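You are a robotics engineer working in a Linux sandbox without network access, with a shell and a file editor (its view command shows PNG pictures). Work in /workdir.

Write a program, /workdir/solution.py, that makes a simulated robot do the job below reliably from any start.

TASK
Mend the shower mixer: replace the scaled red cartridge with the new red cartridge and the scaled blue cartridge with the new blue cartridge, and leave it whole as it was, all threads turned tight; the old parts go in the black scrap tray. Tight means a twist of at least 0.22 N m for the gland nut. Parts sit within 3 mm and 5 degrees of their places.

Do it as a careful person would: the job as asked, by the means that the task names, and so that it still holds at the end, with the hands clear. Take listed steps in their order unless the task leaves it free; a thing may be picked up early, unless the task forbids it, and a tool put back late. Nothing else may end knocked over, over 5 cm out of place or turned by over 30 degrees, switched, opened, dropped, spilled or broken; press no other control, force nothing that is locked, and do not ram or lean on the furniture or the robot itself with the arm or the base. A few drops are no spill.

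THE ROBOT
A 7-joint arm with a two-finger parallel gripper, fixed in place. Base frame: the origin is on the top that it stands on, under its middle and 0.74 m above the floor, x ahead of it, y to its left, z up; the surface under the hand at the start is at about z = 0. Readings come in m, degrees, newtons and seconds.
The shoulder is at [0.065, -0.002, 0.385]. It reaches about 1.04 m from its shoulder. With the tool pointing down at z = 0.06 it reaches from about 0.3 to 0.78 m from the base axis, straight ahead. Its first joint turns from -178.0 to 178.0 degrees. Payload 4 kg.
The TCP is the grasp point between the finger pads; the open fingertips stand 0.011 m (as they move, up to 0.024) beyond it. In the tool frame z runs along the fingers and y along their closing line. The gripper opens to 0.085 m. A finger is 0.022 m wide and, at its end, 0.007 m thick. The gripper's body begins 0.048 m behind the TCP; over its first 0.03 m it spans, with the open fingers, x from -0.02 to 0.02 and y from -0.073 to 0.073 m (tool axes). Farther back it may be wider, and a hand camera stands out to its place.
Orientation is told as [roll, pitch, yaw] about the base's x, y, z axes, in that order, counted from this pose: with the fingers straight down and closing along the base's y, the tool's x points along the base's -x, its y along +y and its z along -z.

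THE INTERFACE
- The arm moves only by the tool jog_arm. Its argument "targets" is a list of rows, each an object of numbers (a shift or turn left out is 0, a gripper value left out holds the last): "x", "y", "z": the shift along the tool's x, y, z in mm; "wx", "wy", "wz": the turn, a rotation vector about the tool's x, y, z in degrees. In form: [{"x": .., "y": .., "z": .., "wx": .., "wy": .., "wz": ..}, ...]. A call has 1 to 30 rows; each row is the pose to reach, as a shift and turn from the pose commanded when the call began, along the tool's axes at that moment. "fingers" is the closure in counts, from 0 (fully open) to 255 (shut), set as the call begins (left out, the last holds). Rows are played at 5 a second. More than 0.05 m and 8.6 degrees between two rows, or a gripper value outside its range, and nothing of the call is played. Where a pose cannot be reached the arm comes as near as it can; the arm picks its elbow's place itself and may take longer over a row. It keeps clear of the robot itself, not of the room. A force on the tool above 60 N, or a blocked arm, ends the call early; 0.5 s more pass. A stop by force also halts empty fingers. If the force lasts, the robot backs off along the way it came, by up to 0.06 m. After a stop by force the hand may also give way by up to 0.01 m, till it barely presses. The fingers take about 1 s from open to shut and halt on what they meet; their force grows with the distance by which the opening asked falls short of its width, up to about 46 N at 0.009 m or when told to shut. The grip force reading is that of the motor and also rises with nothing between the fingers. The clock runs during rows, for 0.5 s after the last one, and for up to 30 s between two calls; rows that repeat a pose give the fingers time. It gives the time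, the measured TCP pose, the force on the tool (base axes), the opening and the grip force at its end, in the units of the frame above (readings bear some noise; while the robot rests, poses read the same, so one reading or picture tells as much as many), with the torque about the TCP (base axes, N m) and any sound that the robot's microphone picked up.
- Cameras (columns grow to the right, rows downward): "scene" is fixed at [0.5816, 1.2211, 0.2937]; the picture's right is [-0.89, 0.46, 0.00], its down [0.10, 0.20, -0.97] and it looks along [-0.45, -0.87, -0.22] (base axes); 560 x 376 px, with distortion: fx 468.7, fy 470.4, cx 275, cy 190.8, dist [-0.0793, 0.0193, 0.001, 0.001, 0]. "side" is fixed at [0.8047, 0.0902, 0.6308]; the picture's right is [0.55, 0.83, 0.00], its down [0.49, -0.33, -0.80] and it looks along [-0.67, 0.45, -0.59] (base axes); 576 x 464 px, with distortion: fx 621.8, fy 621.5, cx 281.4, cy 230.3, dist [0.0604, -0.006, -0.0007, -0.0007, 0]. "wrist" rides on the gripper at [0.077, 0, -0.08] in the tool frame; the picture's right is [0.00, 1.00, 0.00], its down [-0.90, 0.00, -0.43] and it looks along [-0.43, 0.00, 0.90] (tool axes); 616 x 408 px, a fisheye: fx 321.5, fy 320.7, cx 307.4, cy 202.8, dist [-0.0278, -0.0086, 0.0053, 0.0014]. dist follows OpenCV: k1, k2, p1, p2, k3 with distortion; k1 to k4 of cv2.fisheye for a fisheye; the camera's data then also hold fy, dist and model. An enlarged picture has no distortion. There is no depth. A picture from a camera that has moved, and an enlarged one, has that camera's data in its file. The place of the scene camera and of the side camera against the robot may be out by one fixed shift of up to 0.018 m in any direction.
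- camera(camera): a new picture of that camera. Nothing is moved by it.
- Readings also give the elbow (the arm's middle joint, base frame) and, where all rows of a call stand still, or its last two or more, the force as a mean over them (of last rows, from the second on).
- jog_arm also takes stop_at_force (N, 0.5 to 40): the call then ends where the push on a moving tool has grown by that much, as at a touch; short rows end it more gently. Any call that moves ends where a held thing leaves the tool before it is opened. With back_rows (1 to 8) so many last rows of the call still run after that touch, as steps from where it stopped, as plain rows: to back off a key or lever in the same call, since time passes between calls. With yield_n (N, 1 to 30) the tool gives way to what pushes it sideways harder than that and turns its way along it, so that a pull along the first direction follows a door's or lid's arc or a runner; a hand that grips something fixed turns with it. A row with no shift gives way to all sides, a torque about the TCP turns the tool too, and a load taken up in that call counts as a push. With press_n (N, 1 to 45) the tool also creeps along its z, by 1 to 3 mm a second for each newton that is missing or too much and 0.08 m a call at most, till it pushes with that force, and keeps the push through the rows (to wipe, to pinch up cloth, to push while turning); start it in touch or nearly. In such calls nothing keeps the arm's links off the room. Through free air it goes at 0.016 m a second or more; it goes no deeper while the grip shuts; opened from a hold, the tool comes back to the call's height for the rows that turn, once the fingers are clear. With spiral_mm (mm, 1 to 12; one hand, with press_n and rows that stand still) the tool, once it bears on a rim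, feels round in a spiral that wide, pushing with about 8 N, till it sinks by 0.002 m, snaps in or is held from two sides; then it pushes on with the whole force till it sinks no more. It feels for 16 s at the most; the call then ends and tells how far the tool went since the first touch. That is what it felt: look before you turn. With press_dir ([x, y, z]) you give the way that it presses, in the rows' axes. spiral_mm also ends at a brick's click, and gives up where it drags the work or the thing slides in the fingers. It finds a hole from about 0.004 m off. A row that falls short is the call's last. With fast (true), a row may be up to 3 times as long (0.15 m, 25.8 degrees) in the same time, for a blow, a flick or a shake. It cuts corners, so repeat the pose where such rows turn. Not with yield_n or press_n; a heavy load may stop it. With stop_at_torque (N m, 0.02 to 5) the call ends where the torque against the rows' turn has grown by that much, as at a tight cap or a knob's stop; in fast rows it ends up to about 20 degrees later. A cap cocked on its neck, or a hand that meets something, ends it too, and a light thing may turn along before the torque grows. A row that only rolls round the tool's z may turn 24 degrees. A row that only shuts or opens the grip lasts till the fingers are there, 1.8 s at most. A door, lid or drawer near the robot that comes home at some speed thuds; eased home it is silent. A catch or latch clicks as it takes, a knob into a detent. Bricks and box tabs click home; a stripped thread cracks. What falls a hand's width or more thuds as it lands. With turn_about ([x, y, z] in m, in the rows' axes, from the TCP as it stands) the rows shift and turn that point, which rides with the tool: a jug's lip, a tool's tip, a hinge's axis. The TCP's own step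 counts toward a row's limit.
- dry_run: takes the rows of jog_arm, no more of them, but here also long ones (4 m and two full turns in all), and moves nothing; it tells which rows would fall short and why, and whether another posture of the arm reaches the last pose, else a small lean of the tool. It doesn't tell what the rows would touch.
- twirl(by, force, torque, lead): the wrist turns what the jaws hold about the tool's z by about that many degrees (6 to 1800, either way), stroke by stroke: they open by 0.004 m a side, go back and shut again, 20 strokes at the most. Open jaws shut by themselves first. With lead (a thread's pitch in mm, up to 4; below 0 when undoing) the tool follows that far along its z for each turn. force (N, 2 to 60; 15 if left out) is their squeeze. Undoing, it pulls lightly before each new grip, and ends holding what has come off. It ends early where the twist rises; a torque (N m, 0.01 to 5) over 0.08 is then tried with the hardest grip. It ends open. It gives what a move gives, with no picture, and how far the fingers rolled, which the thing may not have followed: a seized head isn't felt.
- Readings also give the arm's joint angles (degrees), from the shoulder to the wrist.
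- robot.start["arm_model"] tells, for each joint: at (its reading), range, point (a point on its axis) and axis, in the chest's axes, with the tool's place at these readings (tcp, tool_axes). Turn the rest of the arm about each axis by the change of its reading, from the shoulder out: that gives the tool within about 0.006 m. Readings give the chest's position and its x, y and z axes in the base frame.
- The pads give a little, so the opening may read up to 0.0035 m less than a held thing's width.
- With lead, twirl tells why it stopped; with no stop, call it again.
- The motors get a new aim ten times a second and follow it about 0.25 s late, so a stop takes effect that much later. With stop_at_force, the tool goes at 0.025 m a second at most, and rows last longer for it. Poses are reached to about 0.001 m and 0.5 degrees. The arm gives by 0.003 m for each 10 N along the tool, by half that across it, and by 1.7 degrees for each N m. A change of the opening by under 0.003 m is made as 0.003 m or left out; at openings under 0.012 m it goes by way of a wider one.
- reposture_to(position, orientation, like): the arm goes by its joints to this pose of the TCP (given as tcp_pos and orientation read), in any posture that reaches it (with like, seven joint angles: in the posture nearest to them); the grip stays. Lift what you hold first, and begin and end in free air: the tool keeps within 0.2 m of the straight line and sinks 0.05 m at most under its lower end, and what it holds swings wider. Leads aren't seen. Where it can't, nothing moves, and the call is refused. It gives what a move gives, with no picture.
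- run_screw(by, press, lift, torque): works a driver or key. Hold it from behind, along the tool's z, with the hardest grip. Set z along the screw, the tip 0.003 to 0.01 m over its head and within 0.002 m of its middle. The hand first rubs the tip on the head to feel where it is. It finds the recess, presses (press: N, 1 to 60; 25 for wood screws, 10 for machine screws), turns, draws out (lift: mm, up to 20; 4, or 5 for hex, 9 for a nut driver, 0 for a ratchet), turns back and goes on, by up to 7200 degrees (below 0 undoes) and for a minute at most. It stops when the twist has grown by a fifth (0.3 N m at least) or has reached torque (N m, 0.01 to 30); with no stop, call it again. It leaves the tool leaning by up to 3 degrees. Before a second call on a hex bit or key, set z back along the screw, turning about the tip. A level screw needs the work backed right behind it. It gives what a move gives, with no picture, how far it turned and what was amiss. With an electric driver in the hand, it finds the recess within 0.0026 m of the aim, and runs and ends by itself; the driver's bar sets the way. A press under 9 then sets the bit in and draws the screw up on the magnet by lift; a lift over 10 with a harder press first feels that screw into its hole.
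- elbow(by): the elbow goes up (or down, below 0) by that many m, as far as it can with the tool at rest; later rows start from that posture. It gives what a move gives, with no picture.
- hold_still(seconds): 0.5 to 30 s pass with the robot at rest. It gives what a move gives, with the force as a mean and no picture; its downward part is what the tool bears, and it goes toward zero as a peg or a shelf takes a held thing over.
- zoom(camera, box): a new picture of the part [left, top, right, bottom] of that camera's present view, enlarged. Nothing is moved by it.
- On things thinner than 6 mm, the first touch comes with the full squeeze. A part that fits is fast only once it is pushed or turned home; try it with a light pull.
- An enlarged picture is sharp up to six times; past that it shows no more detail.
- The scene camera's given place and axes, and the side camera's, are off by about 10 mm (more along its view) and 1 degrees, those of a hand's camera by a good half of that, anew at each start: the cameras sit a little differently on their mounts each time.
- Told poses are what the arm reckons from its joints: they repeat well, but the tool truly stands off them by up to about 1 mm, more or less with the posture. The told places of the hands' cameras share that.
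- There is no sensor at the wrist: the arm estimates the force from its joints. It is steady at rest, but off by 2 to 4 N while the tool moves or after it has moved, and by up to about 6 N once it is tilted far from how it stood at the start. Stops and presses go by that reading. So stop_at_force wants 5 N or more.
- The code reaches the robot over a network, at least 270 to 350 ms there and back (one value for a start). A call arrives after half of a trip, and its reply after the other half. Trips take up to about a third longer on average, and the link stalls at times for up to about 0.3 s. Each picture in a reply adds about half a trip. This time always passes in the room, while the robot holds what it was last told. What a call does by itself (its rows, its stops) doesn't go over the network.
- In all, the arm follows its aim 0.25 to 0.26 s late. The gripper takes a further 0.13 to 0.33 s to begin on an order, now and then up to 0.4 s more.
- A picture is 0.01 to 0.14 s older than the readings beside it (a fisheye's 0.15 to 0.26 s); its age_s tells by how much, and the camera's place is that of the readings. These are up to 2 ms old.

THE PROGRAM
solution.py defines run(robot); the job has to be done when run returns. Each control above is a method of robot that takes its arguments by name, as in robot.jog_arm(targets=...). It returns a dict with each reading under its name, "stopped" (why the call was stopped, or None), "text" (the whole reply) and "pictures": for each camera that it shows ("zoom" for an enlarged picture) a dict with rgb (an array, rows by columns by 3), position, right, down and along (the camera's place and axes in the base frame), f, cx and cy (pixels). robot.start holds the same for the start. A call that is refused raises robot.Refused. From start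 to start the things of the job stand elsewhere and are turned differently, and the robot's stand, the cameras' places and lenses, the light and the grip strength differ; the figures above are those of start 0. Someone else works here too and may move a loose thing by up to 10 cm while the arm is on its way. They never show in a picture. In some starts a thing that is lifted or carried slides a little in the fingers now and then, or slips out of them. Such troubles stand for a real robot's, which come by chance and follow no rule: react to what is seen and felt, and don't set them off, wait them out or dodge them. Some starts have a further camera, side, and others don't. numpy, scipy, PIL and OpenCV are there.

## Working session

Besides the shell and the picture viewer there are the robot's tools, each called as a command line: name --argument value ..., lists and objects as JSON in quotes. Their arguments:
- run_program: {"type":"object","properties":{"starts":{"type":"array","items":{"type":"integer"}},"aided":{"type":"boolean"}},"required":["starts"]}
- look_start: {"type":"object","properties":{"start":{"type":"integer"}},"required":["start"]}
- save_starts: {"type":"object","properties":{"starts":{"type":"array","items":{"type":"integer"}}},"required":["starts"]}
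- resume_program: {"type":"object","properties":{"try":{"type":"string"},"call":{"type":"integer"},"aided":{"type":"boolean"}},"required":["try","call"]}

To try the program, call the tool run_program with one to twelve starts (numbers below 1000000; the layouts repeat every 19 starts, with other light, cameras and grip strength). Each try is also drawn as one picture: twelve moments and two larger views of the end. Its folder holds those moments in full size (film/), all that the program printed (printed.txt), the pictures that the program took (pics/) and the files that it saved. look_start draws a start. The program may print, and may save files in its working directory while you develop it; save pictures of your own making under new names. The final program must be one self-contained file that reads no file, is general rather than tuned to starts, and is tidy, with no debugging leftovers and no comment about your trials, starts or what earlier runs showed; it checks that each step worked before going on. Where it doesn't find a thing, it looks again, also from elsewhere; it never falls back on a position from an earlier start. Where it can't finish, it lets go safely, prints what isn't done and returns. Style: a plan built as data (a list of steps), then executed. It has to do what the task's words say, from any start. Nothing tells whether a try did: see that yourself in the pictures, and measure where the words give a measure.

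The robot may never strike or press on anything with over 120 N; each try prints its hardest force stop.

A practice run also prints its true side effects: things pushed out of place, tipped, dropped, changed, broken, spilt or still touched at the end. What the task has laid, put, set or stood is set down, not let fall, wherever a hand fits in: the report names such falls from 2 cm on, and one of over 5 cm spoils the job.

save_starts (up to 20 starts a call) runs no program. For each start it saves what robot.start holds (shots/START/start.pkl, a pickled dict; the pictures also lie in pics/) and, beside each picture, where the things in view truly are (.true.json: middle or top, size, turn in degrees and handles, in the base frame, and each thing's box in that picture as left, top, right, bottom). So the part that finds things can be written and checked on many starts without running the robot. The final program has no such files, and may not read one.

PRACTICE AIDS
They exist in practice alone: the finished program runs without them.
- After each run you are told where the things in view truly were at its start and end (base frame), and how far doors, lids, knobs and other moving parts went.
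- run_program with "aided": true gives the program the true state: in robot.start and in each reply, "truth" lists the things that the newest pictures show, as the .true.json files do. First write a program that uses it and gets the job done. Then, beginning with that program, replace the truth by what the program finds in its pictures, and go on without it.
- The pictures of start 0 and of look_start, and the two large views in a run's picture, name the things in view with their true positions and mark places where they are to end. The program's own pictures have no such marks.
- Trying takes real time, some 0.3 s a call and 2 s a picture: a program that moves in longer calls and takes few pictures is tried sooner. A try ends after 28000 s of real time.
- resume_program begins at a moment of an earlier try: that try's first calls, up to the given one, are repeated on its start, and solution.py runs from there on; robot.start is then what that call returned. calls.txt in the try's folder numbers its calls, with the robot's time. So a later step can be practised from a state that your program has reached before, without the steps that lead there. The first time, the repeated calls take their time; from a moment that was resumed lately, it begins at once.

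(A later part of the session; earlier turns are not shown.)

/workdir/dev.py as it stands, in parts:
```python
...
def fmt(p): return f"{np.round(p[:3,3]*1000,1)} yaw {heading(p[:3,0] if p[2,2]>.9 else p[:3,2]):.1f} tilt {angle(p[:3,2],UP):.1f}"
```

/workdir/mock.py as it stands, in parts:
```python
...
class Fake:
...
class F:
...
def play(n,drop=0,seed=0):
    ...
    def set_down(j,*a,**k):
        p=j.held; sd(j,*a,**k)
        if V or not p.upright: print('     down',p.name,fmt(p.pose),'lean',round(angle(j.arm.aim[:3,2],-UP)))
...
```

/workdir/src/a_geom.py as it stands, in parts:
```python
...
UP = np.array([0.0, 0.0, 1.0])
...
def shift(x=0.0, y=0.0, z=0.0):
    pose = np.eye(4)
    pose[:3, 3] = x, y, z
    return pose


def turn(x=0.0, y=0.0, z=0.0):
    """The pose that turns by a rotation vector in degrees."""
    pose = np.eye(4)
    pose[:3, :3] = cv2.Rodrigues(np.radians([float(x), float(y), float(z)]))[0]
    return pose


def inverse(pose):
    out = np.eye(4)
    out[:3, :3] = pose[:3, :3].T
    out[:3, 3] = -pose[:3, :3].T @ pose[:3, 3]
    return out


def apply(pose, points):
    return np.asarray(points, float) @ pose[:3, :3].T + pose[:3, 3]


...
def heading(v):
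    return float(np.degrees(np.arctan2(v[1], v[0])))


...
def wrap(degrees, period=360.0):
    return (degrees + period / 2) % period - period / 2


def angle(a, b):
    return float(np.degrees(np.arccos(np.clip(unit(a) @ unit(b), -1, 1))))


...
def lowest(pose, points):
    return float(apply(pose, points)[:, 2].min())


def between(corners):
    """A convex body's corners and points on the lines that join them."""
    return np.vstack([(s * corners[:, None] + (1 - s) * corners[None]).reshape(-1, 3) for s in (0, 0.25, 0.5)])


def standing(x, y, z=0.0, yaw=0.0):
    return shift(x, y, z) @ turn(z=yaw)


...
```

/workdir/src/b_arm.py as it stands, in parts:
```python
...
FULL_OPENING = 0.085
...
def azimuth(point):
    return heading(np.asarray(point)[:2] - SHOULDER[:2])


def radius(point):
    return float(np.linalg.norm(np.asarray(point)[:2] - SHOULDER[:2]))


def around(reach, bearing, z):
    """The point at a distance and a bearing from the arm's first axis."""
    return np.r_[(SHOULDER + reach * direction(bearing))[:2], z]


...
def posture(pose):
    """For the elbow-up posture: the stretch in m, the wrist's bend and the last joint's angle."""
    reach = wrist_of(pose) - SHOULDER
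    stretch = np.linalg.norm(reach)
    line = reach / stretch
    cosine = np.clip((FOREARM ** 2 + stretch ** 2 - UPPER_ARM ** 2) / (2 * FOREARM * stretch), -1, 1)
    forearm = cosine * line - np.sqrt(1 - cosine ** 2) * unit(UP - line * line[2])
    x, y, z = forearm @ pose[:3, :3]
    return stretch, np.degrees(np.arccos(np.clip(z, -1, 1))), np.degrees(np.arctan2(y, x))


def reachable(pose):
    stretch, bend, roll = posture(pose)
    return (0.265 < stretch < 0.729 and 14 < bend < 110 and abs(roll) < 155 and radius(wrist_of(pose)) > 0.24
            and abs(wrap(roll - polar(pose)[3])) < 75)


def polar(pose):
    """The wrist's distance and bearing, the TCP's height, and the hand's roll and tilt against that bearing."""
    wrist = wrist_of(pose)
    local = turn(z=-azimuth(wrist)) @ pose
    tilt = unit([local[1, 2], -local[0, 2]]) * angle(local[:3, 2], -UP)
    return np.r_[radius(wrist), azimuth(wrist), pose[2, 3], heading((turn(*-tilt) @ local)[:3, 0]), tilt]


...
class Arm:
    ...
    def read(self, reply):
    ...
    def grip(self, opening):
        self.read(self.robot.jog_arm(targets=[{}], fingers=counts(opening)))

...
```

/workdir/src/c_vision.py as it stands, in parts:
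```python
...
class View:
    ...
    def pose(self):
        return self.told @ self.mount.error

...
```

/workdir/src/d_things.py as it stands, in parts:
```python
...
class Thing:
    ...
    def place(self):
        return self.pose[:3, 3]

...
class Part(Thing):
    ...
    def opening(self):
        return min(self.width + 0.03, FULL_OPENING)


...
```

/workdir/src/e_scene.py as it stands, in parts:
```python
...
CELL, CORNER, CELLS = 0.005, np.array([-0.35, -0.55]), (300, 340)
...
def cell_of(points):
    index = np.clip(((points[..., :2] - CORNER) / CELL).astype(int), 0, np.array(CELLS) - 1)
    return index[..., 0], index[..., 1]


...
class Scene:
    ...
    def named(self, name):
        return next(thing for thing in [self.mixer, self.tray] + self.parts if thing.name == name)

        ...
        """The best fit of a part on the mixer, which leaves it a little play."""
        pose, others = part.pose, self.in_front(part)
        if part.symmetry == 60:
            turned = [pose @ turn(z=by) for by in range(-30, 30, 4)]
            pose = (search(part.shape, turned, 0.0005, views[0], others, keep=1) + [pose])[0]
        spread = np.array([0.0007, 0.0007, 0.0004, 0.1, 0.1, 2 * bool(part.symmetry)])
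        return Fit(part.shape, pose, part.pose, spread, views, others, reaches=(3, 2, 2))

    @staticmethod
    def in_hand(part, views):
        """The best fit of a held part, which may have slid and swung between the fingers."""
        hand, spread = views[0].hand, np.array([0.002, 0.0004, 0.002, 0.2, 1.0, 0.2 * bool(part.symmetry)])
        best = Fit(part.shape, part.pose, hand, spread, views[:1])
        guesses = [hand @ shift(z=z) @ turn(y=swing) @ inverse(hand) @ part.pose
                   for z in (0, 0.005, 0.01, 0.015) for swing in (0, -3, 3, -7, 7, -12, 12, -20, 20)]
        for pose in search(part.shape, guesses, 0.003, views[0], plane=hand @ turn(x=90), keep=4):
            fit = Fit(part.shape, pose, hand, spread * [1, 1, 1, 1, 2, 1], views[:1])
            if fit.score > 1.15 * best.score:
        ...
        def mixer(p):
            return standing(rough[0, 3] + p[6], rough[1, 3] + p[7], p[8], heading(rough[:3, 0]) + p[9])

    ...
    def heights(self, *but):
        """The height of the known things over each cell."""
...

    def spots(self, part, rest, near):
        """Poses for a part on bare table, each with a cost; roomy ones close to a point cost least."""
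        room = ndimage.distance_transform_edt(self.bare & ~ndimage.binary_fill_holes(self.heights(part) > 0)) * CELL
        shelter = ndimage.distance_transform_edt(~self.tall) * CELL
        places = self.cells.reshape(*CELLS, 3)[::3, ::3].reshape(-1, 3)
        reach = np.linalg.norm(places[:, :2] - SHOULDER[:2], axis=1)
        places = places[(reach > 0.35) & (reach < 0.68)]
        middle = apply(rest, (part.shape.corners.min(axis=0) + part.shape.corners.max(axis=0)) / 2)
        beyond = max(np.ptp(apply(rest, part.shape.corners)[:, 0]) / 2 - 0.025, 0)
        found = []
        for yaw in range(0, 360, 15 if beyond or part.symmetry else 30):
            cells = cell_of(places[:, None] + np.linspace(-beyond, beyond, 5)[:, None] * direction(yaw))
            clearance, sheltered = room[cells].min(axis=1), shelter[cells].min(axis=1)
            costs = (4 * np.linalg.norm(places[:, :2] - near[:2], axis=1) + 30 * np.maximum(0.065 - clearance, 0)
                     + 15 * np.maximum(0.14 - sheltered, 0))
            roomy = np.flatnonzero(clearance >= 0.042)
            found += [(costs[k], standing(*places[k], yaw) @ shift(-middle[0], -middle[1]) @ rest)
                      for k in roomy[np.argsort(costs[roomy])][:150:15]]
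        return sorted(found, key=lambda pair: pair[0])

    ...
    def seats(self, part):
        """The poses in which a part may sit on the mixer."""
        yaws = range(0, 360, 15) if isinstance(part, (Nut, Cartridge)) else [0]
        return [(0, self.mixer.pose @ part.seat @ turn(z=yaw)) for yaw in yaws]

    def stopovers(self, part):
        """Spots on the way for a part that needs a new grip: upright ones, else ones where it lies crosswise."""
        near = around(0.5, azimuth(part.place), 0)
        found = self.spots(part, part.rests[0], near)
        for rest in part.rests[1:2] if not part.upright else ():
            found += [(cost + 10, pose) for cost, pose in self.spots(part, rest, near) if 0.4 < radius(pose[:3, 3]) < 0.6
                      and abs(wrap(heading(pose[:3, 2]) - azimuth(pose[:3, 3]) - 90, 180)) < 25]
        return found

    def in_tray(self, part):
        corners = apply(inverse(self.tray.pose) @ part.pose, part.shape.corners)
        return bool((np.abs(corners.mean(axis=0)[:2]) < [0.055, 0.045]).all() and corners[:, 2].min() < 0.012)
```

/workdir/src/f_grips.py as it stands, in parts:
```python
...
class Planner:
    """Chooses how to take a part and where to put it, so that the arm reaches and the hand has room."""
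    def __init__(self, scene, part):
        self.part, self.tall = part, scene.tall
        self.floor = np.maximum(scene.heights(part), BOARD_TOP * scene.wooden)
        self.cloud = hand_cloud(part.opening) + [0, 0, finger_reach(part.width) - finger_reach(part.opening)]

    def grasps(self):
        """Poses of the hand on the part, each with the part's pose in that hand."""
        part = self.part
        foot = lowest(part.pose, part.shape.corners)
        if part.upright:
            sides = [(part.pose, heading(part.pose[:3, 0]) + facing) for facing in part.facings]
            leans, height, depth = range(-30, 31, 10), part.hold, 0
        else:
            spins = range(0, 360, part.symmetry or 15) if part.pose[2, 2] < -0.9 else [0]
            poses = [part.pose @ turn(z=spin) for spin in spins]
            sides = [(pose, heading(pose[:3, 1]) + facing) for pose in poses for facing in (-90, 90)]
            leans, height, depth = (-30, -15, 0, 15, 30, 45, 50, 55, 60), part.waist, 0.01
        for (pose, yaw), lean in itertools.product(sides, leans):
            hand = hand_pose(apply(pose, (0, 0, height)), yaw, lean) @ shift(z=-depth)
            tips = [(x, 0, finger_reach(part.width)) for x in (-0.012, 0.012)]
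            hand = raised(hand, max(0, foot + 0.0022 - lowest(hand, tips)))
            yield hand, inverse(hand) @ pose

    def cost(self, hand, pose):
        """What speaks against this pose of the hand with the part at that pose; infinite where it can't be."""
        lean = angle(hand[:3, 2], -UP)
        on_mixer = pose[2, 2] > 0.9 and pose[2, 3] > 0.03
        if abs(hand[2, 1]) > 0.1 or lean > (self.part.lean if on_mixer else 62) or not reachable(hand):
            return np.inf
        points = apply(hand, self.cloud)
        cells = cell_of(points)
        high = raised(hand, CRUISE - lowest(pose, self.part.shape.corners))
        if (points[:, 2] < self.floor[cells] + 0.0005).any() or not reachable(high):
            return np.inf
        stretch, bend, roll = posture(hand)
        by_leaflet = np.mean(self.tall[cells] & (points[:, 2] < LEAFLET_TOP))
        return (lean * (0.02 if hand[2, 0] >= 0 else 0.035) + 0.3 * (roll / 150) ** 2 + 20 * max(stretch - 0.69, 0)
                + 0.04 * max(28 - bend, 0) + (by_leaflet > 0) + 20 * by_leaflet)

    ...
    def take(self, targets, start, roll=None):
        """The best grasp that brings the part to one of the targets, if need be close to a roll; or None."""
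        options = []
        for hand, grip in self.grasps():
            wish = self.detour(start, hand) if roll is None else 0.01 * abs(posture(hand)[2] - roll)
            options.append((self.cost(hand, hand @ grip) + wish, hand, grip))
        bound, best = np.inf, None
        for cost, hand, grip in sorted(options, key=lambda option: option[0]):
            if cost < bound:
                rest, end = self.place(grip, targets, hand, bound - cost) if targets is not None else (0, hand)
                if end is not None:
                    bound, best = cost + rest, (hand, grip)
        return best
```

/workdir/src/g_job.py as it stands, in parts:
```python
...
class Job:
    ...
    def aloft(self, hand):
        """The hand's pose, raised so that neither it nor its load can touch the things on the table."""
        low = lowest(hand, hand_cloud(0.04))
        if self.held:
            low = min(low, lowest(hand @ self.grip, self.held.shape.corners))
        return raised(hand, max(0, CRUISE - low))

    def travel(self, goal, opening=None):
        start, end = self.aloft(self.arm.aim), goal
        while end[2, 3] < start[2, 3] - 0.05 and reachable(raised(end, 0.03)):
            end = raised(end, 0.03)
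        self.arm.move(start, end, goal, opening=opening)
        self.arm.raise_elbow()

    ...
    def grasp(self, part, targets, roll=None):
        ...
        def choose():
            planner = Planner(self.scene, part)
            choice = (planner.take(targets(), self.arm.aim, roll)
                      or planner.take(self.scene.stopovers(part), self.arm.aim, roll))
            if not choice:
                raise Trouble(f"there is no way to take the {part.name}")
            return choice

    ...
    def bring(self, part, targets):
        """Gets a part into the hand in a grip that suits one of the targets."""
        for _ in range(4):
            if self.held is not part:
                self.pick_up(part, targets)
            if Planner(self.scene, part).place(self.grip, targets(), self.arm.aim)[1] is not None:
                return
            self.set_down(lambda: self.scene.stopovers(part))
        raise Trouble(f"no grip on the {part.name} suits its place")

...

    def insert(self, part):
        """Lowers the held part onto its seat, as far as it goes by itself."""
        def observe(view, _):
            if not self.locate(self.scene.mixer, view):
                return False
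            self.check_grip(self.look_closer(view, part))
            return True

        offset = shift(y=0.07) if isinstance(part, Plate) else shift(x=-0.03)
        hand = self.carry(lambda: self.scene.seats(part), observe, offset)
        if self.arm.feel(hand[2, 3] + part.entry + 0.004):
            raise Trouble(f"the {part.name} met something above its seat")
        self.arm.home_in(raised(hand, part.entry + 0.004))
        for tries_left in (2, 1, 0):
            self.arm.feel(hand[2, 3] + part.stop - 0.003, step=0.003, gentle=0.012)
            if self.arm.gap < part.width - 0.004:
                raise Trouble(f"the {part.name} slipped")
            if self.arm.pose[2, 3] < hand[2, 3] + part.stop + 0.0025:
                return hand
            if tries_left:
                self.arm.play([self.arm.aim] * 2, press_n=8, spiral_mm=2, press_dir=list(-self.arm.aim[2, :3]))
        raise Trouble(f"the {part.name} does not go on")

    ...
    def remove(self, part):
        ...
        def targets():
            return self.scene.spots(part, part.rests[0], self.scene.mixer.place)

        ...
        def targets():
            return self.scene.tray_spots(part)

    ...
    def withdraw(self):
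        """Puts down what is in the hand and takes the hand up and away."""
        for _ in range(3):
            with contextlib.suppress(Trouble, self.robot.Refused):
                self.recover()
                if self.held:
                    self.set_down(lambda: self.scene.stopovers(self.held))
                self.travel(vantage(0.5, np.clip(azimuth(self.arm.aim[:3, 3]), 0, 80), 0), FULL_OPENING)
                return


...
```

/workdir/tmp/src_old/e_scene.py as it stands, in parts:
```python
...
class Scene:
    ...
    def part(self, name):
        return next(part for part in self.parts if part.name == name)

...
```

```bash
cd /workdir && cat > tmp/d.py <<'E'
import sys; sys.path.insert(0,'.')
from mock import *
r=Fake(3,0,3); w=r.w; p=w.named('new blue cartridge'); print(fmt(p.pose),azimuth(p.place),radius(p.place),lowest(p.pose,p.shape.corners))
P=Planner(w,p)
for h,g in P.grasps():
    pts=apply(h,P.cloud); print(round(angle(h[:3,2],-UP)),np.round(posture(h),2),np.round(polar(h)[3]),reachable(h),round(pts[:,2].min(),4),P.cost(h,h@g), np.round(apply(g,(0,0,p.waist)),4))
E
python3 tmp/d.py
```

```text
[430.9 305.1  17.3] yaw 30.8 tilt 99.5 39.43333062654223 0.48027465427705485 -9.407685943707556e-06
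30 [ 0.69 89.45 -5.18] -6.0 True 0.0015 1.0769081608632776 [ 0.0056 -0.      0.0197]
15 [ 0.61 59.88 -5.53] -7.0 True 0.0013 0.5254073005999612 [ 0.0025 -0.      0.0194]
0 [ 0.53 32.06 -7.83] -8.0 True 0.0012 0.0008174876631111518 [ 0.     -0.      0.0171]
15 [  0.45   4.46 -41.33] -9.0 False 0.0013 inf [-0.0025 -0.      0.0194]
30 [   0.38   27.38 -178.87] -11.0 False 0.0015 inf [-0.0056 -0.      0.0197]
45 [  0.33  59.82 175.91] -14.0 False 0.0017 inf [-0.0081 -0.      0.0181]
50 [  0.33  70.36 174.56] -15.0 False 0.0017 inf [-0.0086 -0.      0.0172]
55 [  0.33  80.37 173.18] -15.0 False 0.0018 inf [-0.0089  0.      0.0162]
60 [  0.33  89.57 171.79] -16.0 False 0.0019 inf [-0.009  -0.      0.0152]
30 [ 0.38 27.38  1.13] 169.0 False 0.0015 inf [0.0056 0.     0.0197]
15 [  0.45   4.46 138.67] 171.0 False 0.0013 inf [0.0025 0.     0.0194]
0 [  0.53  32.06 172.17] 172.0 False 0.0012 inf [-0.      0.      0.0171]
15 [  0.61  59.88 174.47] 173.0 False 0.0013 inf [-0.0025 -0.      0.0194]
30 [  0.69  89.45 174.82] 174.0 False 0.0015 inf [-0.0056  0.      0.0197]
45 [  0.76 124.35 173.46] 175.0 False 0.0017 inf [-0.0081  0.      0.0181]
50 [  0.79 128.1  173.34] 175.0 False 0.0017 inf [-0.0086  0.      0.0172]
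55 [  0.81 131.76 173.16] 175.0 False 0.0018 inf [-0.0089  0.      0.0162]
60 [  0.83 135.35 172.91] 175.0 False 0.0019 inf [-0.009  -0.      0.0152]
```

```bash
cd /workdir && cat >> tmp/d.py <<'E'
c=w.cells.reshape(*CELLS,3); l=apply(inverse(w.mixer.pose),c); w.bare=(l[...,1]>-.2)&(l[...,1]<.2)&(np.abs(l[...,0])<.5)
T=w.stopovers(p); print(len(T),[round(c,1) for c,_ in T][::10]); print(P.take(T,r.pose))
print([ (round(radius(q[:3,3]),2),round(azimuth(q[:3,3])),round(heading(q[:3,2]))) for c,q in w.spots(p,p.rests[1],around(.5,39,0))][:40])
E
python3 tmp/d.py | tail -12
```

```text
50 [  0.79 128.1  173.34] 175.0 False 0.0017 inf [-0.0086  0.      0.0172]
55 [  0.81 131.76 173.16] 175.0 False 0.0018 inf [-0.0089  0.      0.0162]
60 [  0.83 135.35 172.91] 175.0 False 0.0019 inf [-0.009  -0.      0.0152]
145 [np.float64(0.5), np.float64(0.5), np.float64(0.6), np.float64(0.7), np.float64(0.8), np.float64(0.9), np.float64(1.0), np.float64(1.0), np.float64(1.1), np.float64(1.3), np.float64(1.4), np.float64(1.5), np.float64(10.5), np.float64(10.9), np.float64(11.8)]
(array([[ 0.85865858,  0.512548  ,  0.        ,  0.47159731],
       [ 0.512548  , -0.85865858, -0.        ,  0.32932572],
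       [ 0.        ,  0.        , -1.        ,  0.02648375],
       [ 0.        ,  0.        ,  0.        ,  1.        ]]), array([[-0.16504761,  0.        ,  0.9862856 , -0.04734171],
       [-0.        , -1.        ,  0.        , -0.        ],
       [ 0.9862856 , -0.        ,  0.16504761,  0.00918375],
       [ 0.        ,  0.        ,  0.        ,  1.        ]]))
[(0.44, 50, 90), (0.49, 55, -90), (0.37, 48, 60), (0.38, 47, 75), (0.39, 45, 105), (0.4, 44, 120), (0.44, 50, -120), (0.44, 51, -105), (0.43, 53, -75), (0.42, 53, -60), (0.39, 53, 15), (0.39, 52, 30), (0.38, 51, 45), (0.45, 48, -165), (0.45, 49, -150), (0.45, 50, -135), (0.41, 55, 0), (0.43, 47, 135), (0.44, 47, 150), (0.45, 48, 165), (0.45, 48, 180), (0.44, 56, -45), (0.43, 56, -30), (0.42, 56, -15), (0.41, 47, 90), (0.47, 53, -90), (0.42, 49, 75), (0.48, 53, -105), (0.42, 51, 60), (0.49, 52, -120), (0.44, 49, 105), (0.45, 48, 120), (0.49, 56, -75), (0.48, 56, -60), (0.44, 54, 45), (0.51, 53, -135), (0.46, 57, 0), (0.45, 56, 15), (0.44, 55, 30), (0.5, 50, 180)]
```

```bash
cd /workdir && python3 - <<'E'
s=open('src/e_scene.py').read()
s=s.replace('''            roomy = np.flatnonzero(clearance >= 0.042)
            found += [(costs[k], standing(*places[k], yaw) @ shift(-middle[0], -middle[1]) @ rest)
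                      for k in roomy[np.argsort(costs[roomy])][:150:15]]
''','''            ranked = [k for k in np.argsort(costs) if clearance[k] >= 0.04]
            found += [(costs[k], standing(*places[k], yaw) @ shift(-middle[0], -middle[1]) @ rest)
                      for k in ranked[:100:10] + ranked[100:400:30]]
''')
s=s.replace('''            found += [(cost + 10, pose) for cost, pose in self.spots(part, rest, near) if 0.4 < radius(pose[:3, 3]) < 0.6
                      and abs(wrap(heading(pose[:3, 2]) - azimuth(pose[:3, 3]) - 90, 180)) < 25]
        return found
''','''            for cost, pose in self.spots(part, rest, near):
                askew = abs(wrap(heading(pose[:3, 2]) - azimuth(pose[:3, 3]) - 90, 180))
                found.append((cost + 10 + 0.1 * max(askew - 15, 0) + 20 * abs(radius(pose[:3, 3]) - 0.5), pose))
        return sorted(found, key=lambda pair: pair[0])
''')
open('src/e_scene.py','w').write(s)
E
timeout 570 python3 mock.py v 0 3; timeout 500 python3 mock.py q 0 22 41 1 2 4 5 6 7 8 9 10 11 12 13 14 15 16 17 18
```

```text
     down red handle [357.5 517.5   0. ] yaw 60.0 tilt 0.0 lean 0
     down blue handle [342.5 427.5   0. ] yaw 60.0 tilt 0.0 lean 0
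     down cover plate [102.5 442.5   0. ] yaw 75.0 tilt 0.0 lean 0
     down red gland nut [132.5 667.5   0. ] yaw -90.0 tilt 0.0 lean 0
     down scaled red cartridge [231.  768.7   4. ] yaw 135.0 tilt 0.0 lean 20
     down blue gland nut [402.5 577.5   0. ] yaw -30.0 tilt 0.0 lean 0
     down scaled blue cartridge [249.  815.3   4. ] yaw 135.0 tilt 0.0 lean 30
fit new blue cartridge: the scene keeps changing
fit new blue cartridge: the scene keeps changing
fit new blue cartridge: the scene keeps changing
fit new blue cartridge: the scene keeps changing
fit new blue cartridge: the scene keeps changing
Not done: fit new blue cartridge; fit blue gland nut; tighten blue gland nut; fit cover plate; fit red handle; fit blue handle; inspect mixer
3 t 659 calls 242 pics 93 cpu 20 worst [np.float64(0.039), 9, 154] ['cover plate', 'red handle', 'blue handle', 'blue gland nut', 'new blue cartridge']
The mixer is mended.
3 t 786 calls 291 pics 58 cpu 14 worst [np.float64(0.039), 9, 150] []
The mixer is mended.
3 t 785 calls 289 pics 57 cpu 16 worst [np.float64(0.039), 9, 155] []
The mixer is mended.
1 t 747 calls 277 pics 54 cpu 13 worst [np.float64(0.009), 9, 150] []
The mixer is mended.
2 t 749 calls 279 pics 56 cpu 12 worst [np.float64(0.032), 9, 151] []
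The mixer is mended.
4 t 747 calls 277 pics 54 cpu 11 worst [np.float64(0.046), 9, 150] []
The mixer is mended.
5 t 760 calls 283 pics 56 cpu 10 worst [np.float64(0.01), 9, 153] []
The mixer is mended.
6 t 749 calls 277 pics 54 cpu 9 worst [np.float64(0.017), 9, 150] []
The mixer is mended.
7 t 744 calls 277 pics 54 cpu 10 worst [np.float64(0.04), 9, 151] []
The mixer is mended.
8 t 764 calls 281 pics 54 cpu 9 worst [np.float64(0.032), 9, 154] []
The mixer is mended.
9 t 758 calls 281 pics 54 cpu 11 worst [np.float64(0.037), 9, 153] []
The mixer is mended.
10 t 749 calls 277 pics 54 cpu 11 worst [np.float64(0.04), 9, 150] []
remove cover plate: there is no way to take the cover plate
remove cover plate: there is no way to take the cover plate
remove cover plate: there is no way to take the cover plate
remove cover plate: there is no way to take the cover plate
remove cover plate: there is no way to take the cover plate
Not done: remove cover plate; remove red gland nut; scrap scaled red cartridge; fit new red cartridge; fit red gland nut; tighten red gland nut; remove blue gland nut; scrap scaled blue cartridge; fit new blue cartridge; fit blue gland nut; tighten blue gland nut; fit cover plate; fit red handle; fit blue handle; inspect mixer
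11 t 94 calls 33 pics 13 cpu 2 worst [np.float64(0.128), 9, 110] ['red handle', 'scaled red cartridge', 'new red cartridge', 'blue handle', 'scaled blue cartridge', 'new blue cartridge']
The mixer is mended.
12 t 751 calls 277 pics 54 cpu 9 worst [np.float64(0.007), 9, 150] []
The mixer is mended.
13 t 748 calls 277 pics 54 cpu 8 worst [np.float64(0.021), 9, 151] []
The mixer is mended.
14 t 748 calls 277 pics 54 cpu 8 worst [np.float64(0.007), 9, 153] []
The mixer is mended.
15 t 747 calls 278 pics 55 cpu 10 worst [np.float64(0.018), 9, 152] []
The mixer is mended.
16 t 744 calls 277 pics 54 cpu 9 worst [np.float64(0.043), 9, 150] []
fit red gland nut: no grip on the red gland nut suits its place
fit red gland nut: no grip on the red gland nut suits its place
fit red gland nut: no grip on the red gland nut suits its place
fit red gland nut: no grip on the red gland nut suits its place
fit red gland nut: no grip on the red gland nut suits its place
Not done: fit red gland nut; tighten red gland nut; remove blue gland nut; scrap scaled blue cartridge; fit new blue cartridge; fit blue gland nut; tighten blue gland nut; fit cover plate; fit red handle; fit blue handle; inspect mixer
17 t 972 calls 353 pics 90 cpu 18 worst [np.float64(0.01), 9, 150] ['cover plate', 'red handle', 'red gland nut', 'blue handle', 'scaled blue cartridge', 'new blue cartridge']
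The mixer is mended.
18 t 747 calls 277 pics 54 cpu 13 worst [np.float64(0.007), 9, 150] []
```

```bash
cd /workdir && cat > tmp/d.py <<'E'
import sys; sys.path.insert(0,'.')
from mock import *
import mock
G=Job.attempt
def att(j,a,n):
    try:
        getattr(j,a)(j.scene.named(n)); return True
    except Trouble as e:
        print(a,n,e); p=j.scene.named(n); P=Planner(j.scene,p)
        if 'plate' in n:
            T=j.scene.spots(p,np.eye(4),j.scene.mixer.place); print(len(T),[(P.cost(h,h@g)) for h,g in P.grasps()])
        if 'nut' in n:
            print(fmt(p.pose),[round(P.cost(h,h@g),1) for h,g in P.grasps() if angle(h[:3,2],-UP)<1])
            h,g=[x for x in P.grasps() if angle(x[0][:3,2],-UP)<1][0]
            for c,q in j.scene.seats(p)[:8]:
                hh=q@inverse(g); pts=apply(hh,P.cloud); bad=pts[:,2]<P.floor[cell_of(pts)]+.0005
                print(reachable(hh),bad.sum(),P.cloud[bad][:3].round(4).tolist(),P.floor[cell_of(pts)][bad][:3])
        if 'new blue' in n:
            for k in range(3):
                T=j.scene.stopovers(p)
                h=P.place(j.grip,T,j.arm.aim)[1] if j.held else P.take(T,j.arm.aim)[0]
                print(j.held,np.round(polar(h),3)); j.travel(j.aloft(h))
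        return False
Job.attempt=att
for n in (3,11,17): play(n,0,n)
E
timeout 500 python3 tmp/d.py 2>&1 | cut -c1-260
```

```text
fit new blue cartridge the scene keeps changing
<dev.Cartridge object at 0x7f4a752fa7a0> [  0.412  50.166   0.026 -80.166  -0.      0.   ]
<dev.Cartridge object at 0x7f4a752fa7a0> [  0.412  50.166   0.026 -80.166  -0.      0.   ]
<dev.Cartridge object at 0x7f4a752fa7a0> [  0.412  50.166   0.026 -80.166  -0.      0.   ]
Not done: fit new blue cartridge; fit blue gland nut; tighten blue gland nut; fit cover plate; fit red handle; fit blue handle; inspect mixer
3 t 599 calls 217 pics 65 cpu 17 worst [np.float64(0.039), 9, 154] ['cover plate', 'red handle', 'blue handle', 'blue gland nut', 'new blue cartridge']
remove cover plate there is no way to take the cover plate
60 [inf, inf, inf, np.float64(0.0007898170334126335), inf, inf, inf, inf, inf, inf, inf, inf, inf, inf]
Not done: remove cover plate; remove red gland nut; scrap scaled red cartridge; fit new red cartridge; fit red gland nut; tighten red gland nut; remove blue gland nut; scrap scaled blue cartridge; fit new blue cartridge; fit blue gland nut; tighten blue gland 
11 t 94 calls 33 pics 13 cpu 2 worst [np.float64(0.128), 9, 110] ['red handle', 'scaled red cartridge', 'new red cartridge', 'blue handle', 'scaled blue cartridge', 'new blue cartridge']
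fit red gland nut no grip on the red gland nut suits its place
[252.5 337.5   0. ] yaw -45.0 tilt 0.0 [inf, inf, inf, inf, inf, inf]
True 0 [] []
True 0 [] []
True 0 [] []
True 0 [] []
True 0 [] []
True 0 [] []
True 0 [] []
True 0 [] []
Not done: fit red gland nut; tighten red gland nut; remove blue gland nut; scrap scaled blue cartridge; fit new blue cartridge; fit blue gland nut; tighten blue gland nut; fit cover plate; fit red handle; fit blue handle; inspect mixer
17 t 453 calls 161 pics 42 cpu 10 worst [np.float64(0.01), 9, 150] ['cover plate', 'red handle', 'red gland nut', 'blue handle', 'scaled blue cartridge', 'new blue cartridge']
```

```bash
cd /workdir && python3 - <<'E'
s=open('src/b_arm.py').read()
s=s.replace('''    x, y, z = forearm @ pose[:3, :3]
    return stretch, np.degrees(np.arccos(np.clip(z, -1, 1))), np.degrees(np.arctan2(y, x))
''','''    bend = angle(forearm, pose[:3, 2])
    if angle(pose[:3, 2], -UP) < 3:
        return stretch, max(bend, 20), polar(pose)[3]
    return stretch, bend, heading(forearm @ pose[:3, :3])
''')
s=s.replace('''    """For the elbow-up posture: the stretch in m, the wrist's bend and the last joint's angle."""''','''    """For the elbow-up posture: the stretch in m, the wrist's bend and the last joint's angle.

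    A hand that points straight down needs no bend to keep its wrist from flipping."""''')
open('src/b_arm.py','w').write(s)

s=open('src/d_things.py').read()
s=s.replace("return min(self.width + 0.03, FULL_OPENING)","return min(self.width + 0.028, 0.078)")
open('src/d_things.py','w').write(s)

s=open('src/e_scene.py').read()
s=s.replace('''    def spots(self, part, rest, near):
        """Poses for a part on bare table, each with a cost; roomy ones close to a point cost least."""
        room = ndimage.distance_transform_edt(self.bare & ~ndimage.binary_fill_holes(self.heights(part) > 0)) * CELL
''','''    def spots(self, part, rest=np.eye(4)):
        """Poses for a part on bare table, each with a cost; roomy ones close to the mixer cost least."""
        free = self.bare & ~ndimage.binary_fill_holes(self.heights(part) > 0)
        plate = self.named("cover plate")
        if isinstance(part, Handle) and plate.fitted:
            for _, berth in self.spots(plate)[:1]:
                free[cell_of(apply(berth, between(plate.shape.corners * [1, 1.6, 1])))] = False
        room = ndimage.distance_transform_edt(free) * CELL
''')
s=s.replace('''            costs = (4 * np.linalg.norm(places[:, :2] - near[:2], axis=1) + 30 * np.maximum(0.065 - clearance, 0)
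''','''            costs = (4 * np.linalg.norm(places - self.mixer.place, axis=1) + 30 * np.maximum(0.07 - clearance, 0)
''')
s=s.replace('''        near = around(0.5, azimuth(part.place), 0)
        found = self.spots(part, part.rests[0], near)
''','''        found = self.spots(part)
''').replace("self.spots(part, rest, near)","self.spots(part, rest)")
open('src/e_scene.py','w').write(s)

s=open('src/f_grips.py').read()
s=s.replace('''        self.cloud = hand''','''        self.margins = ndimage.grey_dilation(self.floor, 3)
        self.cloud = hand''')
s=s.replace('''        return (lean * (0.02''','''        cramped = not on_mixer and (points[:, 2] < self.margins[cells]).any()
        return (cramped + lean * (0.02''')
open('src/f_grips.py','w').write(s)

s=open('src/g_job.py').read()
s=s.replace("self.scene.spots(part, part.rests[0], self.scene.mixer.place)","self.scene.spots(part)")
open('src/g_job.py','w').write(s)
E
timeout 570 python3 mock.py q 0 3 11 17 0 13 | cut -c1-200; timeout 300 python3 mock.py q 0.004 100 101 102 103 104 105 106 107| cut -c1-200
```

```text
     down new blue cartridge [ 83.  532.5  17.3] yaw -0.0 tilt 99.5 lean 0
     down new blue cartridge [ 83.  532.5  17.3] yaw -0.0 tilt 99.5 lean 0
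     down new blue cartridge [ 83.  532.5  17.3] yaw -0.0 tilt 99.5 lean 0
     down new blue cartridge [ 83.  532.5  17.3] yaw -0.0 tilt 99.5 lean 0
fit new blue cartridge: no grip on the new blue cartridge suits its place
     down new blue cartridge [ 83.  532.5  17.3] yaw -0.0 tilt 99.5 lean 0
     down new blue cartridge [ 83.  532.5  17.3] yaw -0.0 tilt 99.5 lean 0
     down new blue cartridge [ 83.  532.5  17.3] yaw -0.0 tilt 99.5 lean 0
     down new blue cartridge [ 83.  532.5  17.3] yaw -0.0 tilt 99.5 lean 0
fit new blue cartridge: no grip on the new blue cartridge suits its place
     down new blue cartridge [ 83.  532.5  17.3] yaw -0.0 tilt 99.5 lean 0
     down new blue cartridge [ 83.  532.5  17.3] yaw -0.0 tilt 99.5 lean 0
     down new blue cartridge [ 83.  532.5  17.3] yaw -0.0 tilt 99.5 lean 0
     down new blue cartridge [ 83.  532.5  17.3] yaw -0.0 tilt 99.5 lean 0
fit new blue cartridge: no grip on the new blue cartridge suits its place
     down new blue cartridge [ 83.  532.5  17.3] yaw -0.0 tilt 99.5 lean 0
     down new blue cartridge [ 83.  532.5  17.3] yaw -0.0 tilt 99.5 lean 0
     down new blue cartridge [ 83.  532.5  17.3] yaw -0.0 tilt 99.5 lean 0
     down new blue cartridge [ 83.  532.5  17.3] yaw -0.0 tilt 99.5 lean 0
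fit new blue cartridge: no grip on the new blue cartridge suits its place
     down new blue cartridge [ 83.  532.5  17.3] yaw -0.0 tilt 99.5 lean 0
     down new blue cartridge [ 83.  532.5  17.3] yaw -0.0 tilt 99.5 lean 0
     down new blue cartridge [ 83.  532.5  17.3] yaw -0.0 tilt 99.5 lean 0
     down new blue cartridge [ 83.  532.5  17.3] yaw -0.0 tilt 99.5 lean 0
fit new blue cartridge: no grip on the new blue cartridge suits its place
Not done: fit new blue cartridge; fit blue gland nut; tighten blue gland nut; fit cover plate; fit red handle; fit blue handle; inspect mixer
3 t 1173 calls 422 pics 96 cpu 34 worst [np.float64(0.039), 9, 154] ['cover plate', 'red handle', 'blue handle', 'blue gland nut', 'new blue cartridge']
The mixer is mended.
11 t 759 calls 281 pics 54 cpu 13 worst [np.float64(0.02), 9, 152] []
The mixer is mended.
17 t 750 calls 278 pics 55 cpu 14 worst [np.float64(0.006), 9, 150] []
The mixer is mended.
0 t 757 calls 281 pics 54 cpu 19 worst [np.float64(0.01), 9, 152] []
The mixer is mended.
13 t 747 calls 277 pics 54 cpu 19 worst [np.float64(0.021), 9, 150] []
   DROP new blue cartridge [551.6 329.9  17.3] yaw -83.7 tilt 99.5 0.59 34
fit new blue cartridge: slipped
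The mixer is mended.
5 t 809 calls 300 pics 59 cpu 29 worst [np.float64(0.01), 9, 155] []
The mixer is mended.
6 t 758 calls 281 pics 54 cpu 22 worst [np.float64(0.013), 9, 151] []
The mixer is mended.
7 t 758 calls 281 pics 54 cpu 14 worst [np.float64(0.04), 9, 150] []
The mixer is mended.
8 t 765 calls 281 pics 54 cpu 18 worst [np.float64(0.032), 9, 153] []
The mixer is mended.
9 t 749 calls 278 pics 55 cpu 17 worst [np.float64(0.01), 9, 151] []
The mixer is mended.
10 t 747 calls 277 pics 54 cpu 19 worst [np.float64(0.04), 9, 154] []
The mixer is mended.
11 t 750 calls 277 pics 54 cpu 19 worst [np.float64(0.02), 9, 150] []
   DROP new blue cartridge [442.5 305.3  17.3] yaw 67.0 tilt 99.5 0.49 39
fit new blue cartridge: slipped
     down new blue cartridge [312.4 350.2  17.3] yaw 150.0 tilt 99.5 lean 0
     down new blue cartridge [312.4 350.2  17.3] yaw 150.0 tilt 99.5 lean 0
     down new blue cartridge [312.4 350.2  17.3] yaw 150.0 tilt 99.5 lean 0
     down new blue cartridge [312.4 350.2  17.3] yaw 150.0 tilt 99.5 lean 0
fit new blue cartridge: no grip on the new blue cartridge suits its place
     down new blue cartridge [312.4 350.2  17.3] yaw 150.0 tilt 99.5 lean 0
     down new blue cartridge [312.4 350.2  17.3] yaw 150.0 tilt 99.5 lean 0
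     down new blue cartridge [312.4 350.2  17.3] yaw 150.0 tilt 99.5 lean 0
     down new blue cartridge [312.4 350.2  17.3] yaw 150.0 tilt 99.5 lean 0
fit new blue cartridge: no grip on the new blue cartridge suits its place
     down new blue cartridge [312.4 350.2  17.3] yaw 150.0 tilt 99.5 lean 0
     down new blue cartridge [312.4 350.2  17.3] yaw 150.0 tilt 99.5 lean 0
     down new blue cartridge [312.4 350.2  17.3] yaw 150.0 tilt 99.5 lean 0
     down new blue cartridge [312.4 350.2  17.3] yaw 150.0 tilt 99.5 lean 0
fit new blue cartridge: no grip on the new blue cartridge suits its place
     down new blue cartridge [312.4 350.2  17.3] yaw 150.0 tilt 99.5 lean 0
     down new blue cartridge [312.4 350.2  17.3] yaw 150.0 tilt 99.5 lean 0
     down new blue cartridge [312.4 350.2  17.3] yaw 150.0 tilt 99.5 lean 0
     down new blue cartridge [312.4 350.2  17.3] yaw 150.0 tilt 99.5 lean 0
fit new blue cartridge: no grip on the new blue cartridge suits its place
Not done: fit new blue cartridge; fit blue gland nut; tighten blue gland nut; fit cover plate; fit red handle; fit blue handle; inspect mixer
12 t 1051 calls 377 pics 86 cpu 21 worst [np.float64(0.007), 9, 150] ['cover plate', 'red handle', 'blue handle', 'blue gland nut', 'new blue cartridge']
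```

```bash
cd /workdir && python3 - <<'E'
s=open('src/e_scene.py').read()
a=s.index("    def stopovers("); b=s.index("    def in_tray(")
s=s[:a]+s[b:]
open('src/e_scene.py','w').write(s)

s=open('src/f_grips.py').read()
s=s.replace("self.part, self.tall = part, scene.tall","self.scene, self.part = scene, part").replace("self.tall[cells]","self.scene.tall[cells]")
a=s.index("    def grasps("); b=s.index("        for (pose, yaw), lean in")
s=s[:a]+'''    def grasps(self, resting):
        """Poses of the hand on the part where it rests, each with the part's pose in that hand."""
        part = self.part
        foot = lowest(resting, part.shape.corners)
        if resting[2, 2] > 0.9:
            sides = [(resting, heading(resting[:3, 0]) + facing) for facing in part.facings]
            leans, height, depth = range(-30, 31, 10), part.hold, 0
        else:
            spins = range(0, 360, part.symmetry or 30) if resting[2, 2] < -0.9 else [0]
            poses = [resting @ turn(z=spin) for spin in spins]
            sides = [(pose, heading(pose[:3, 1]) + facing) for pose in poses for facing in (-90, 90)]
            leans, height, depth = (-30, -15, 0, 15, 30, 45, 50, 55, 60), part.waist, 0.01
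'''+s[b:]
s=s.replace("self.grasps():","self.grasps(self.part.pose):")
s=s.replace('''    @staticmethod
    def detour''','''    def stopovers(self):
        """Spots for a part that needs a new grip: upright ones, else ones from which it can be tipped further up."""
        part, found = self.part, self.scene.spots(self.part)
        for before, rest in zip(part.rests, part.rests[1:]):
            if part.pose[2, 2] < rest[2, 2] + 0.5:
                for price, pose in self.scene.spots(part, rest)[:150]:
                    tipping = [self.cost(hand, hand @ grip) for hand, grip in self.grasps(pose)
                               if angle(grip[2, :3], -before[2, :3]) < 53]
                    found.append((price + min(tipping, default=np.inf) + 10 * (1 - rest[2, 2]), pose))
        return sorted(found, key=lambda pair: pair[0])

    @staticmethod
    def detour''')
open('src/f_grips.py','w').write(s)

s=open('src/g_job.py').read()
s=s.replace('''            choice = (planner.take(targets(), self.arm.aim, roll)
                      or planner.take(self.scene.stopovers(part), self.arm.aim, roll))
''','''            choice = planner.take(targets(), self.arm.aim, roll) or planner.take(planner.stopovers(), self.arm.aim, roll)
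''')
s=s.replace("self.set_down(lambda: self.scene.stopovers(part))","self.set_aside()").replace("self.set_down(lambda: self.scene.stopovers(self.held))","self.set_aside()")
s=s.replace('''    def insert(self''','''    def set_aside(self):
        self.set_down(lambda: Planner(self.scene, self.held).stopovers())

    def insert(self''')
open('src/g_job.py','w').write(s)
E
(timeout 570 python3 mock.py q 0 3 22 41 60 | cut -c1-200 > tmp/o1 &  timeout 570 python3 mock.py q 0.02 107 108 109 110 111 112 113 114 115 116| cut -c1-200 >tmp/o2; wait); cat tmp/o1 tmp/o2
```

```text
     down new blue cartridge [182.  637.5  17.3] yaw 180.0 tilt 99.5 lean 0
The mixer is mended.
3 t 835 calls 305 pics 60 cpu 20 worst [np.float64(0.039), 9, 154] []
The mixer is mended.
3 t 797 calls 293 pics 57 cpu 25 worst [np.float64(0.039), 9, 152] []
The mixer is mended.
3 t 788 calls 289 pics 57 cpu 25 worst [np.float64(0.039), 9, 155] []
The mixer is mended.
3 t 786 calls 289 pics 57 cpu 25 worst [np.float64(0.039), 9, 150] []
```

```bash
cd /workdir && (timeout 280 python3 -u mock.py q 0.01 107 108 109 110 2>&1 | cut -c1-200 > tmp/o1 &  timeout 280 python3 -u mock.py q 0.01 111 112 113 114 2>&1| cut -c1-200 >tmp/o2; wait); cat tmp/o1 tmp/o2
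```

```text
   DROP new blue cartridge [442.5 305.3  17.3] yaw 67.0 tilt 99.5 0.49 39
fit new blue cartridge: slipped
fit new blue cartridge: there is no way to take the new blue cartridge
fit new blue cartridge: there is no way to take the new blue cartridge
fit new blue cartridge: there is no way to take the new blue cartridge
fit new blue cartridge: there is no way to take the new blue cartridge
Not done: fit new blue cartridge; fit blue gland nut; tighten blue gland nut; fit cover plate; fit red handle; fit blue handle; inspect mixer
12 t 527 calls 185 pics 38 cpu 22 worst [np.float64(0.007), 9, 150] ['cover plate', 'red handle', 'blue handle', 'blue gland nut', 'new blue cartridge']
The mixer is mended.
13 t 748 calls 277 pics 54 cpu 17 worst [np.float64(0.021), 9, 150] []
   DROP new red cartridge [596.9 161.5  17.3] yaw -105.9 tilt 99.5 0.56 17
fit new red cartridge: slipped
     down new red cartridge [543.6 190.8  17.3] yaw -75.0 tilt 99.5 lean 0
   DROP red gland nut [287.3 310.9  22. ] yaw -70.6 tilt 180.0 0.39 54
fit red gland nut: slipped
     down red gland nut [372.5 337.5  22. ] yaw 115.1 tilt 180.0 lean 0
     down red gland nut [372.5 337.5  22. ] yaw 178.7 tilt 180.0 lean 0
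     down red gland nut [372.5 337.5  22. ] yaw 178.7 tilt 180.0 lean 0
     down red gland nut [372.5 337.5  22. ] yaw 178.7 tilt 180.0 lean 0
fit red gland nut: no grip on the red gland nut suits its place
     down red gland nut [372.5 337.5  22. ] yaw 178.7 tilt 180.0 lean 0
     down red gland nut [372.5 337.5  22. ] yaw 178.7 tilt 180.0 lean 0
     down red gland nut [372.5 337.5  22. ] yaw 178.7 tilt 180.0 lean 0
     down red gland nut [372.5 337.5  22. ] yaw 178.7 tilt 180.0 lean 0
fit red gland nut: no grip on the red gland nut suits its place
     down red gland nut [372.5 337.5  22. ] yaw 178.7 tilt 180.0 lean 0
     down red gland nut [372.5 337.5  22. ] yaw 178.7 tilt 180.0 lean 0
   DROP red gland nut [423.4 111.    0. ] yaw -167.1 tilt 0.0 0.38 17
fit red gland nut: slipped
   DROP new blue cartridge [350.7 258.6   0. ] yaw -174.7 tilt 0.0 0.39 42
fit new blue cartridge: slipped
The mixer is mended.
14 t 1225 calls 450 pics 98 cpu 188 worst [np.float64(0.007), 9, 152] []
   DROP blue gland nut [107.6 565.9   0. ] yaw 158.0 tilt 0.0 0.57 85
fit blue gland nut: slipped
The mixer is mended.
15 t 776 calls 288 pics 56 cpu 14 worst [np.float64(0.018), 9, 150] []
   DROP new blue cartridge [674.2 501.2   0. ] yaw -65.1 tilt 0.0 0.79 39
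fit new blue cartridge: slipped
The mixer is mended.
16 t 763 calls 284 pics 56 cpu 19 worst [np.float64(0.012), 9, 150] []
   DROP scaled blue cartridge [197.6 738.2   0. ] yaw -52.7 tilt 0.0 0.75 79
scrap scaled blue cartridge: slipped
   DROP scaled blue cartridge [127.7 754.7  17.3] yaw -25.7 tilt 99.5 0.76 85
scrap scaled blue cartridge: slipped
   DROP new blue cartridge [472.5 639.9  17.3] yaw -41.1 tilt 99.5 0.76 57
fit new blue cartridge: slipped
fit new blue cartridge: there is no way to take the new blue cartridge
fit new blue cartridge: there is no way to take the new blue cartridge
fit new blue cartridge: there is no way to take the new blue cartridge
fit new blue cartridge: there is no way to take the new blue cartridge
Not done: fit new blue cartridge; fit blue gland nut; tighten blue gland nut; fit cover plate; fit red handle; fit blue handle; inspect mixer
17 t 571 calls 201 pics 43 cpu 21 worst [np.float64(0.009), 9, 150] ['cover plate', 'red handle', 'blue handle', 'blue gland nut', 'new blue cartridge']
   DROP red gland nut [121.9 299.   19.5] yaw 95.4 tilt 90.0 0.31 78
fit red gland nut: slipped
   DROP red gland nut [110.  422.   19.5] yaw 70.2 tilt 90.0 0.42 83
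fit red gland nut: slipped
     down red gland nut [406.9 340.3  19.5] yaw -15.0 tilt 90.0 lean 0
   DROP red gland nut [372.  182.6  22. ] yaw -28.8 tilt 180.0 0.36 30
fit red gland nut: slipped
     down red gland nut [417.5 337.5  22. ] yaw -62.5 tilt 180.0 lean 0
     down red gland nut [392.9 327.9  19.5] yaw -30.0 tilt 90.0 lean 40
     down red gland nut [407.9 342.9  19.5] yaw -30.0 tilt 90.0 lean 0
     down red gland nut [407.9 342.9  19.5] yaw -30.0 tilt 90.0 lean 0
fit red gland nut: no grip on the red gland nut suits its place
     down red gland nut [407.9 342.9  19.5] yaw -30.0 tilt 90.0 lean 0
     down red gland nut [407.9 342.9  19.5] yaw -30.0 tilt 90.0 lean 0
     down red gland nut [407.9 342.9  19.5] yaw -30.0 tilt 90.0 lean 0
     down red gland nut [407.9 342.9  19.5] yaw -30.0 tilt 90.0 lean 0
fit red gland nut: no grip on the red gland nut suits its place
Not done: fit red gland nut; tighten red gland nut; remove blue gland nut; scrap scaled blue cartridge; fit new blue cartridge; fit blue gland nut; tighten blue gland nut; fit cover plate; fit red han
18 t 647 calls 230 pics 58 cpu 89 worst [np.float64(0.007), 9, 151] ['cover plate', 'red handle', 'red gland nut', 'blue handle', 'scaled blue cartridge', 'new blue cartridge']
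   DROP scaled red cartridge [485.  522.5   0. ] yaw 178.4 tilt 0.0 0.67 51
scrap scaled red cartridge: slipped
   DROP new blue cartridge [218.4 289.   17.3] yaw -132.3 tilt 99.5 0.33 61
fit new blue cartridge: slipped
     down new blue cartridge [384.2 286.4  17.3] yaw -15.0 tilt 99.5 lean 0
   DROP red handle [181.5 320.1  21. ] yaw 87.7 tilt 90.0 0.34 69
fit red handle: slipped
   DROP red handle [301.1 237.2   0. ] yaw 119.4 tilt 0.0 0.34 45
fit red handle: slipped
The mixer is mended.
0 t 918 calls 334 pics 68 cpu 39 worst [np.float64(0.012), 9, 154] []
```

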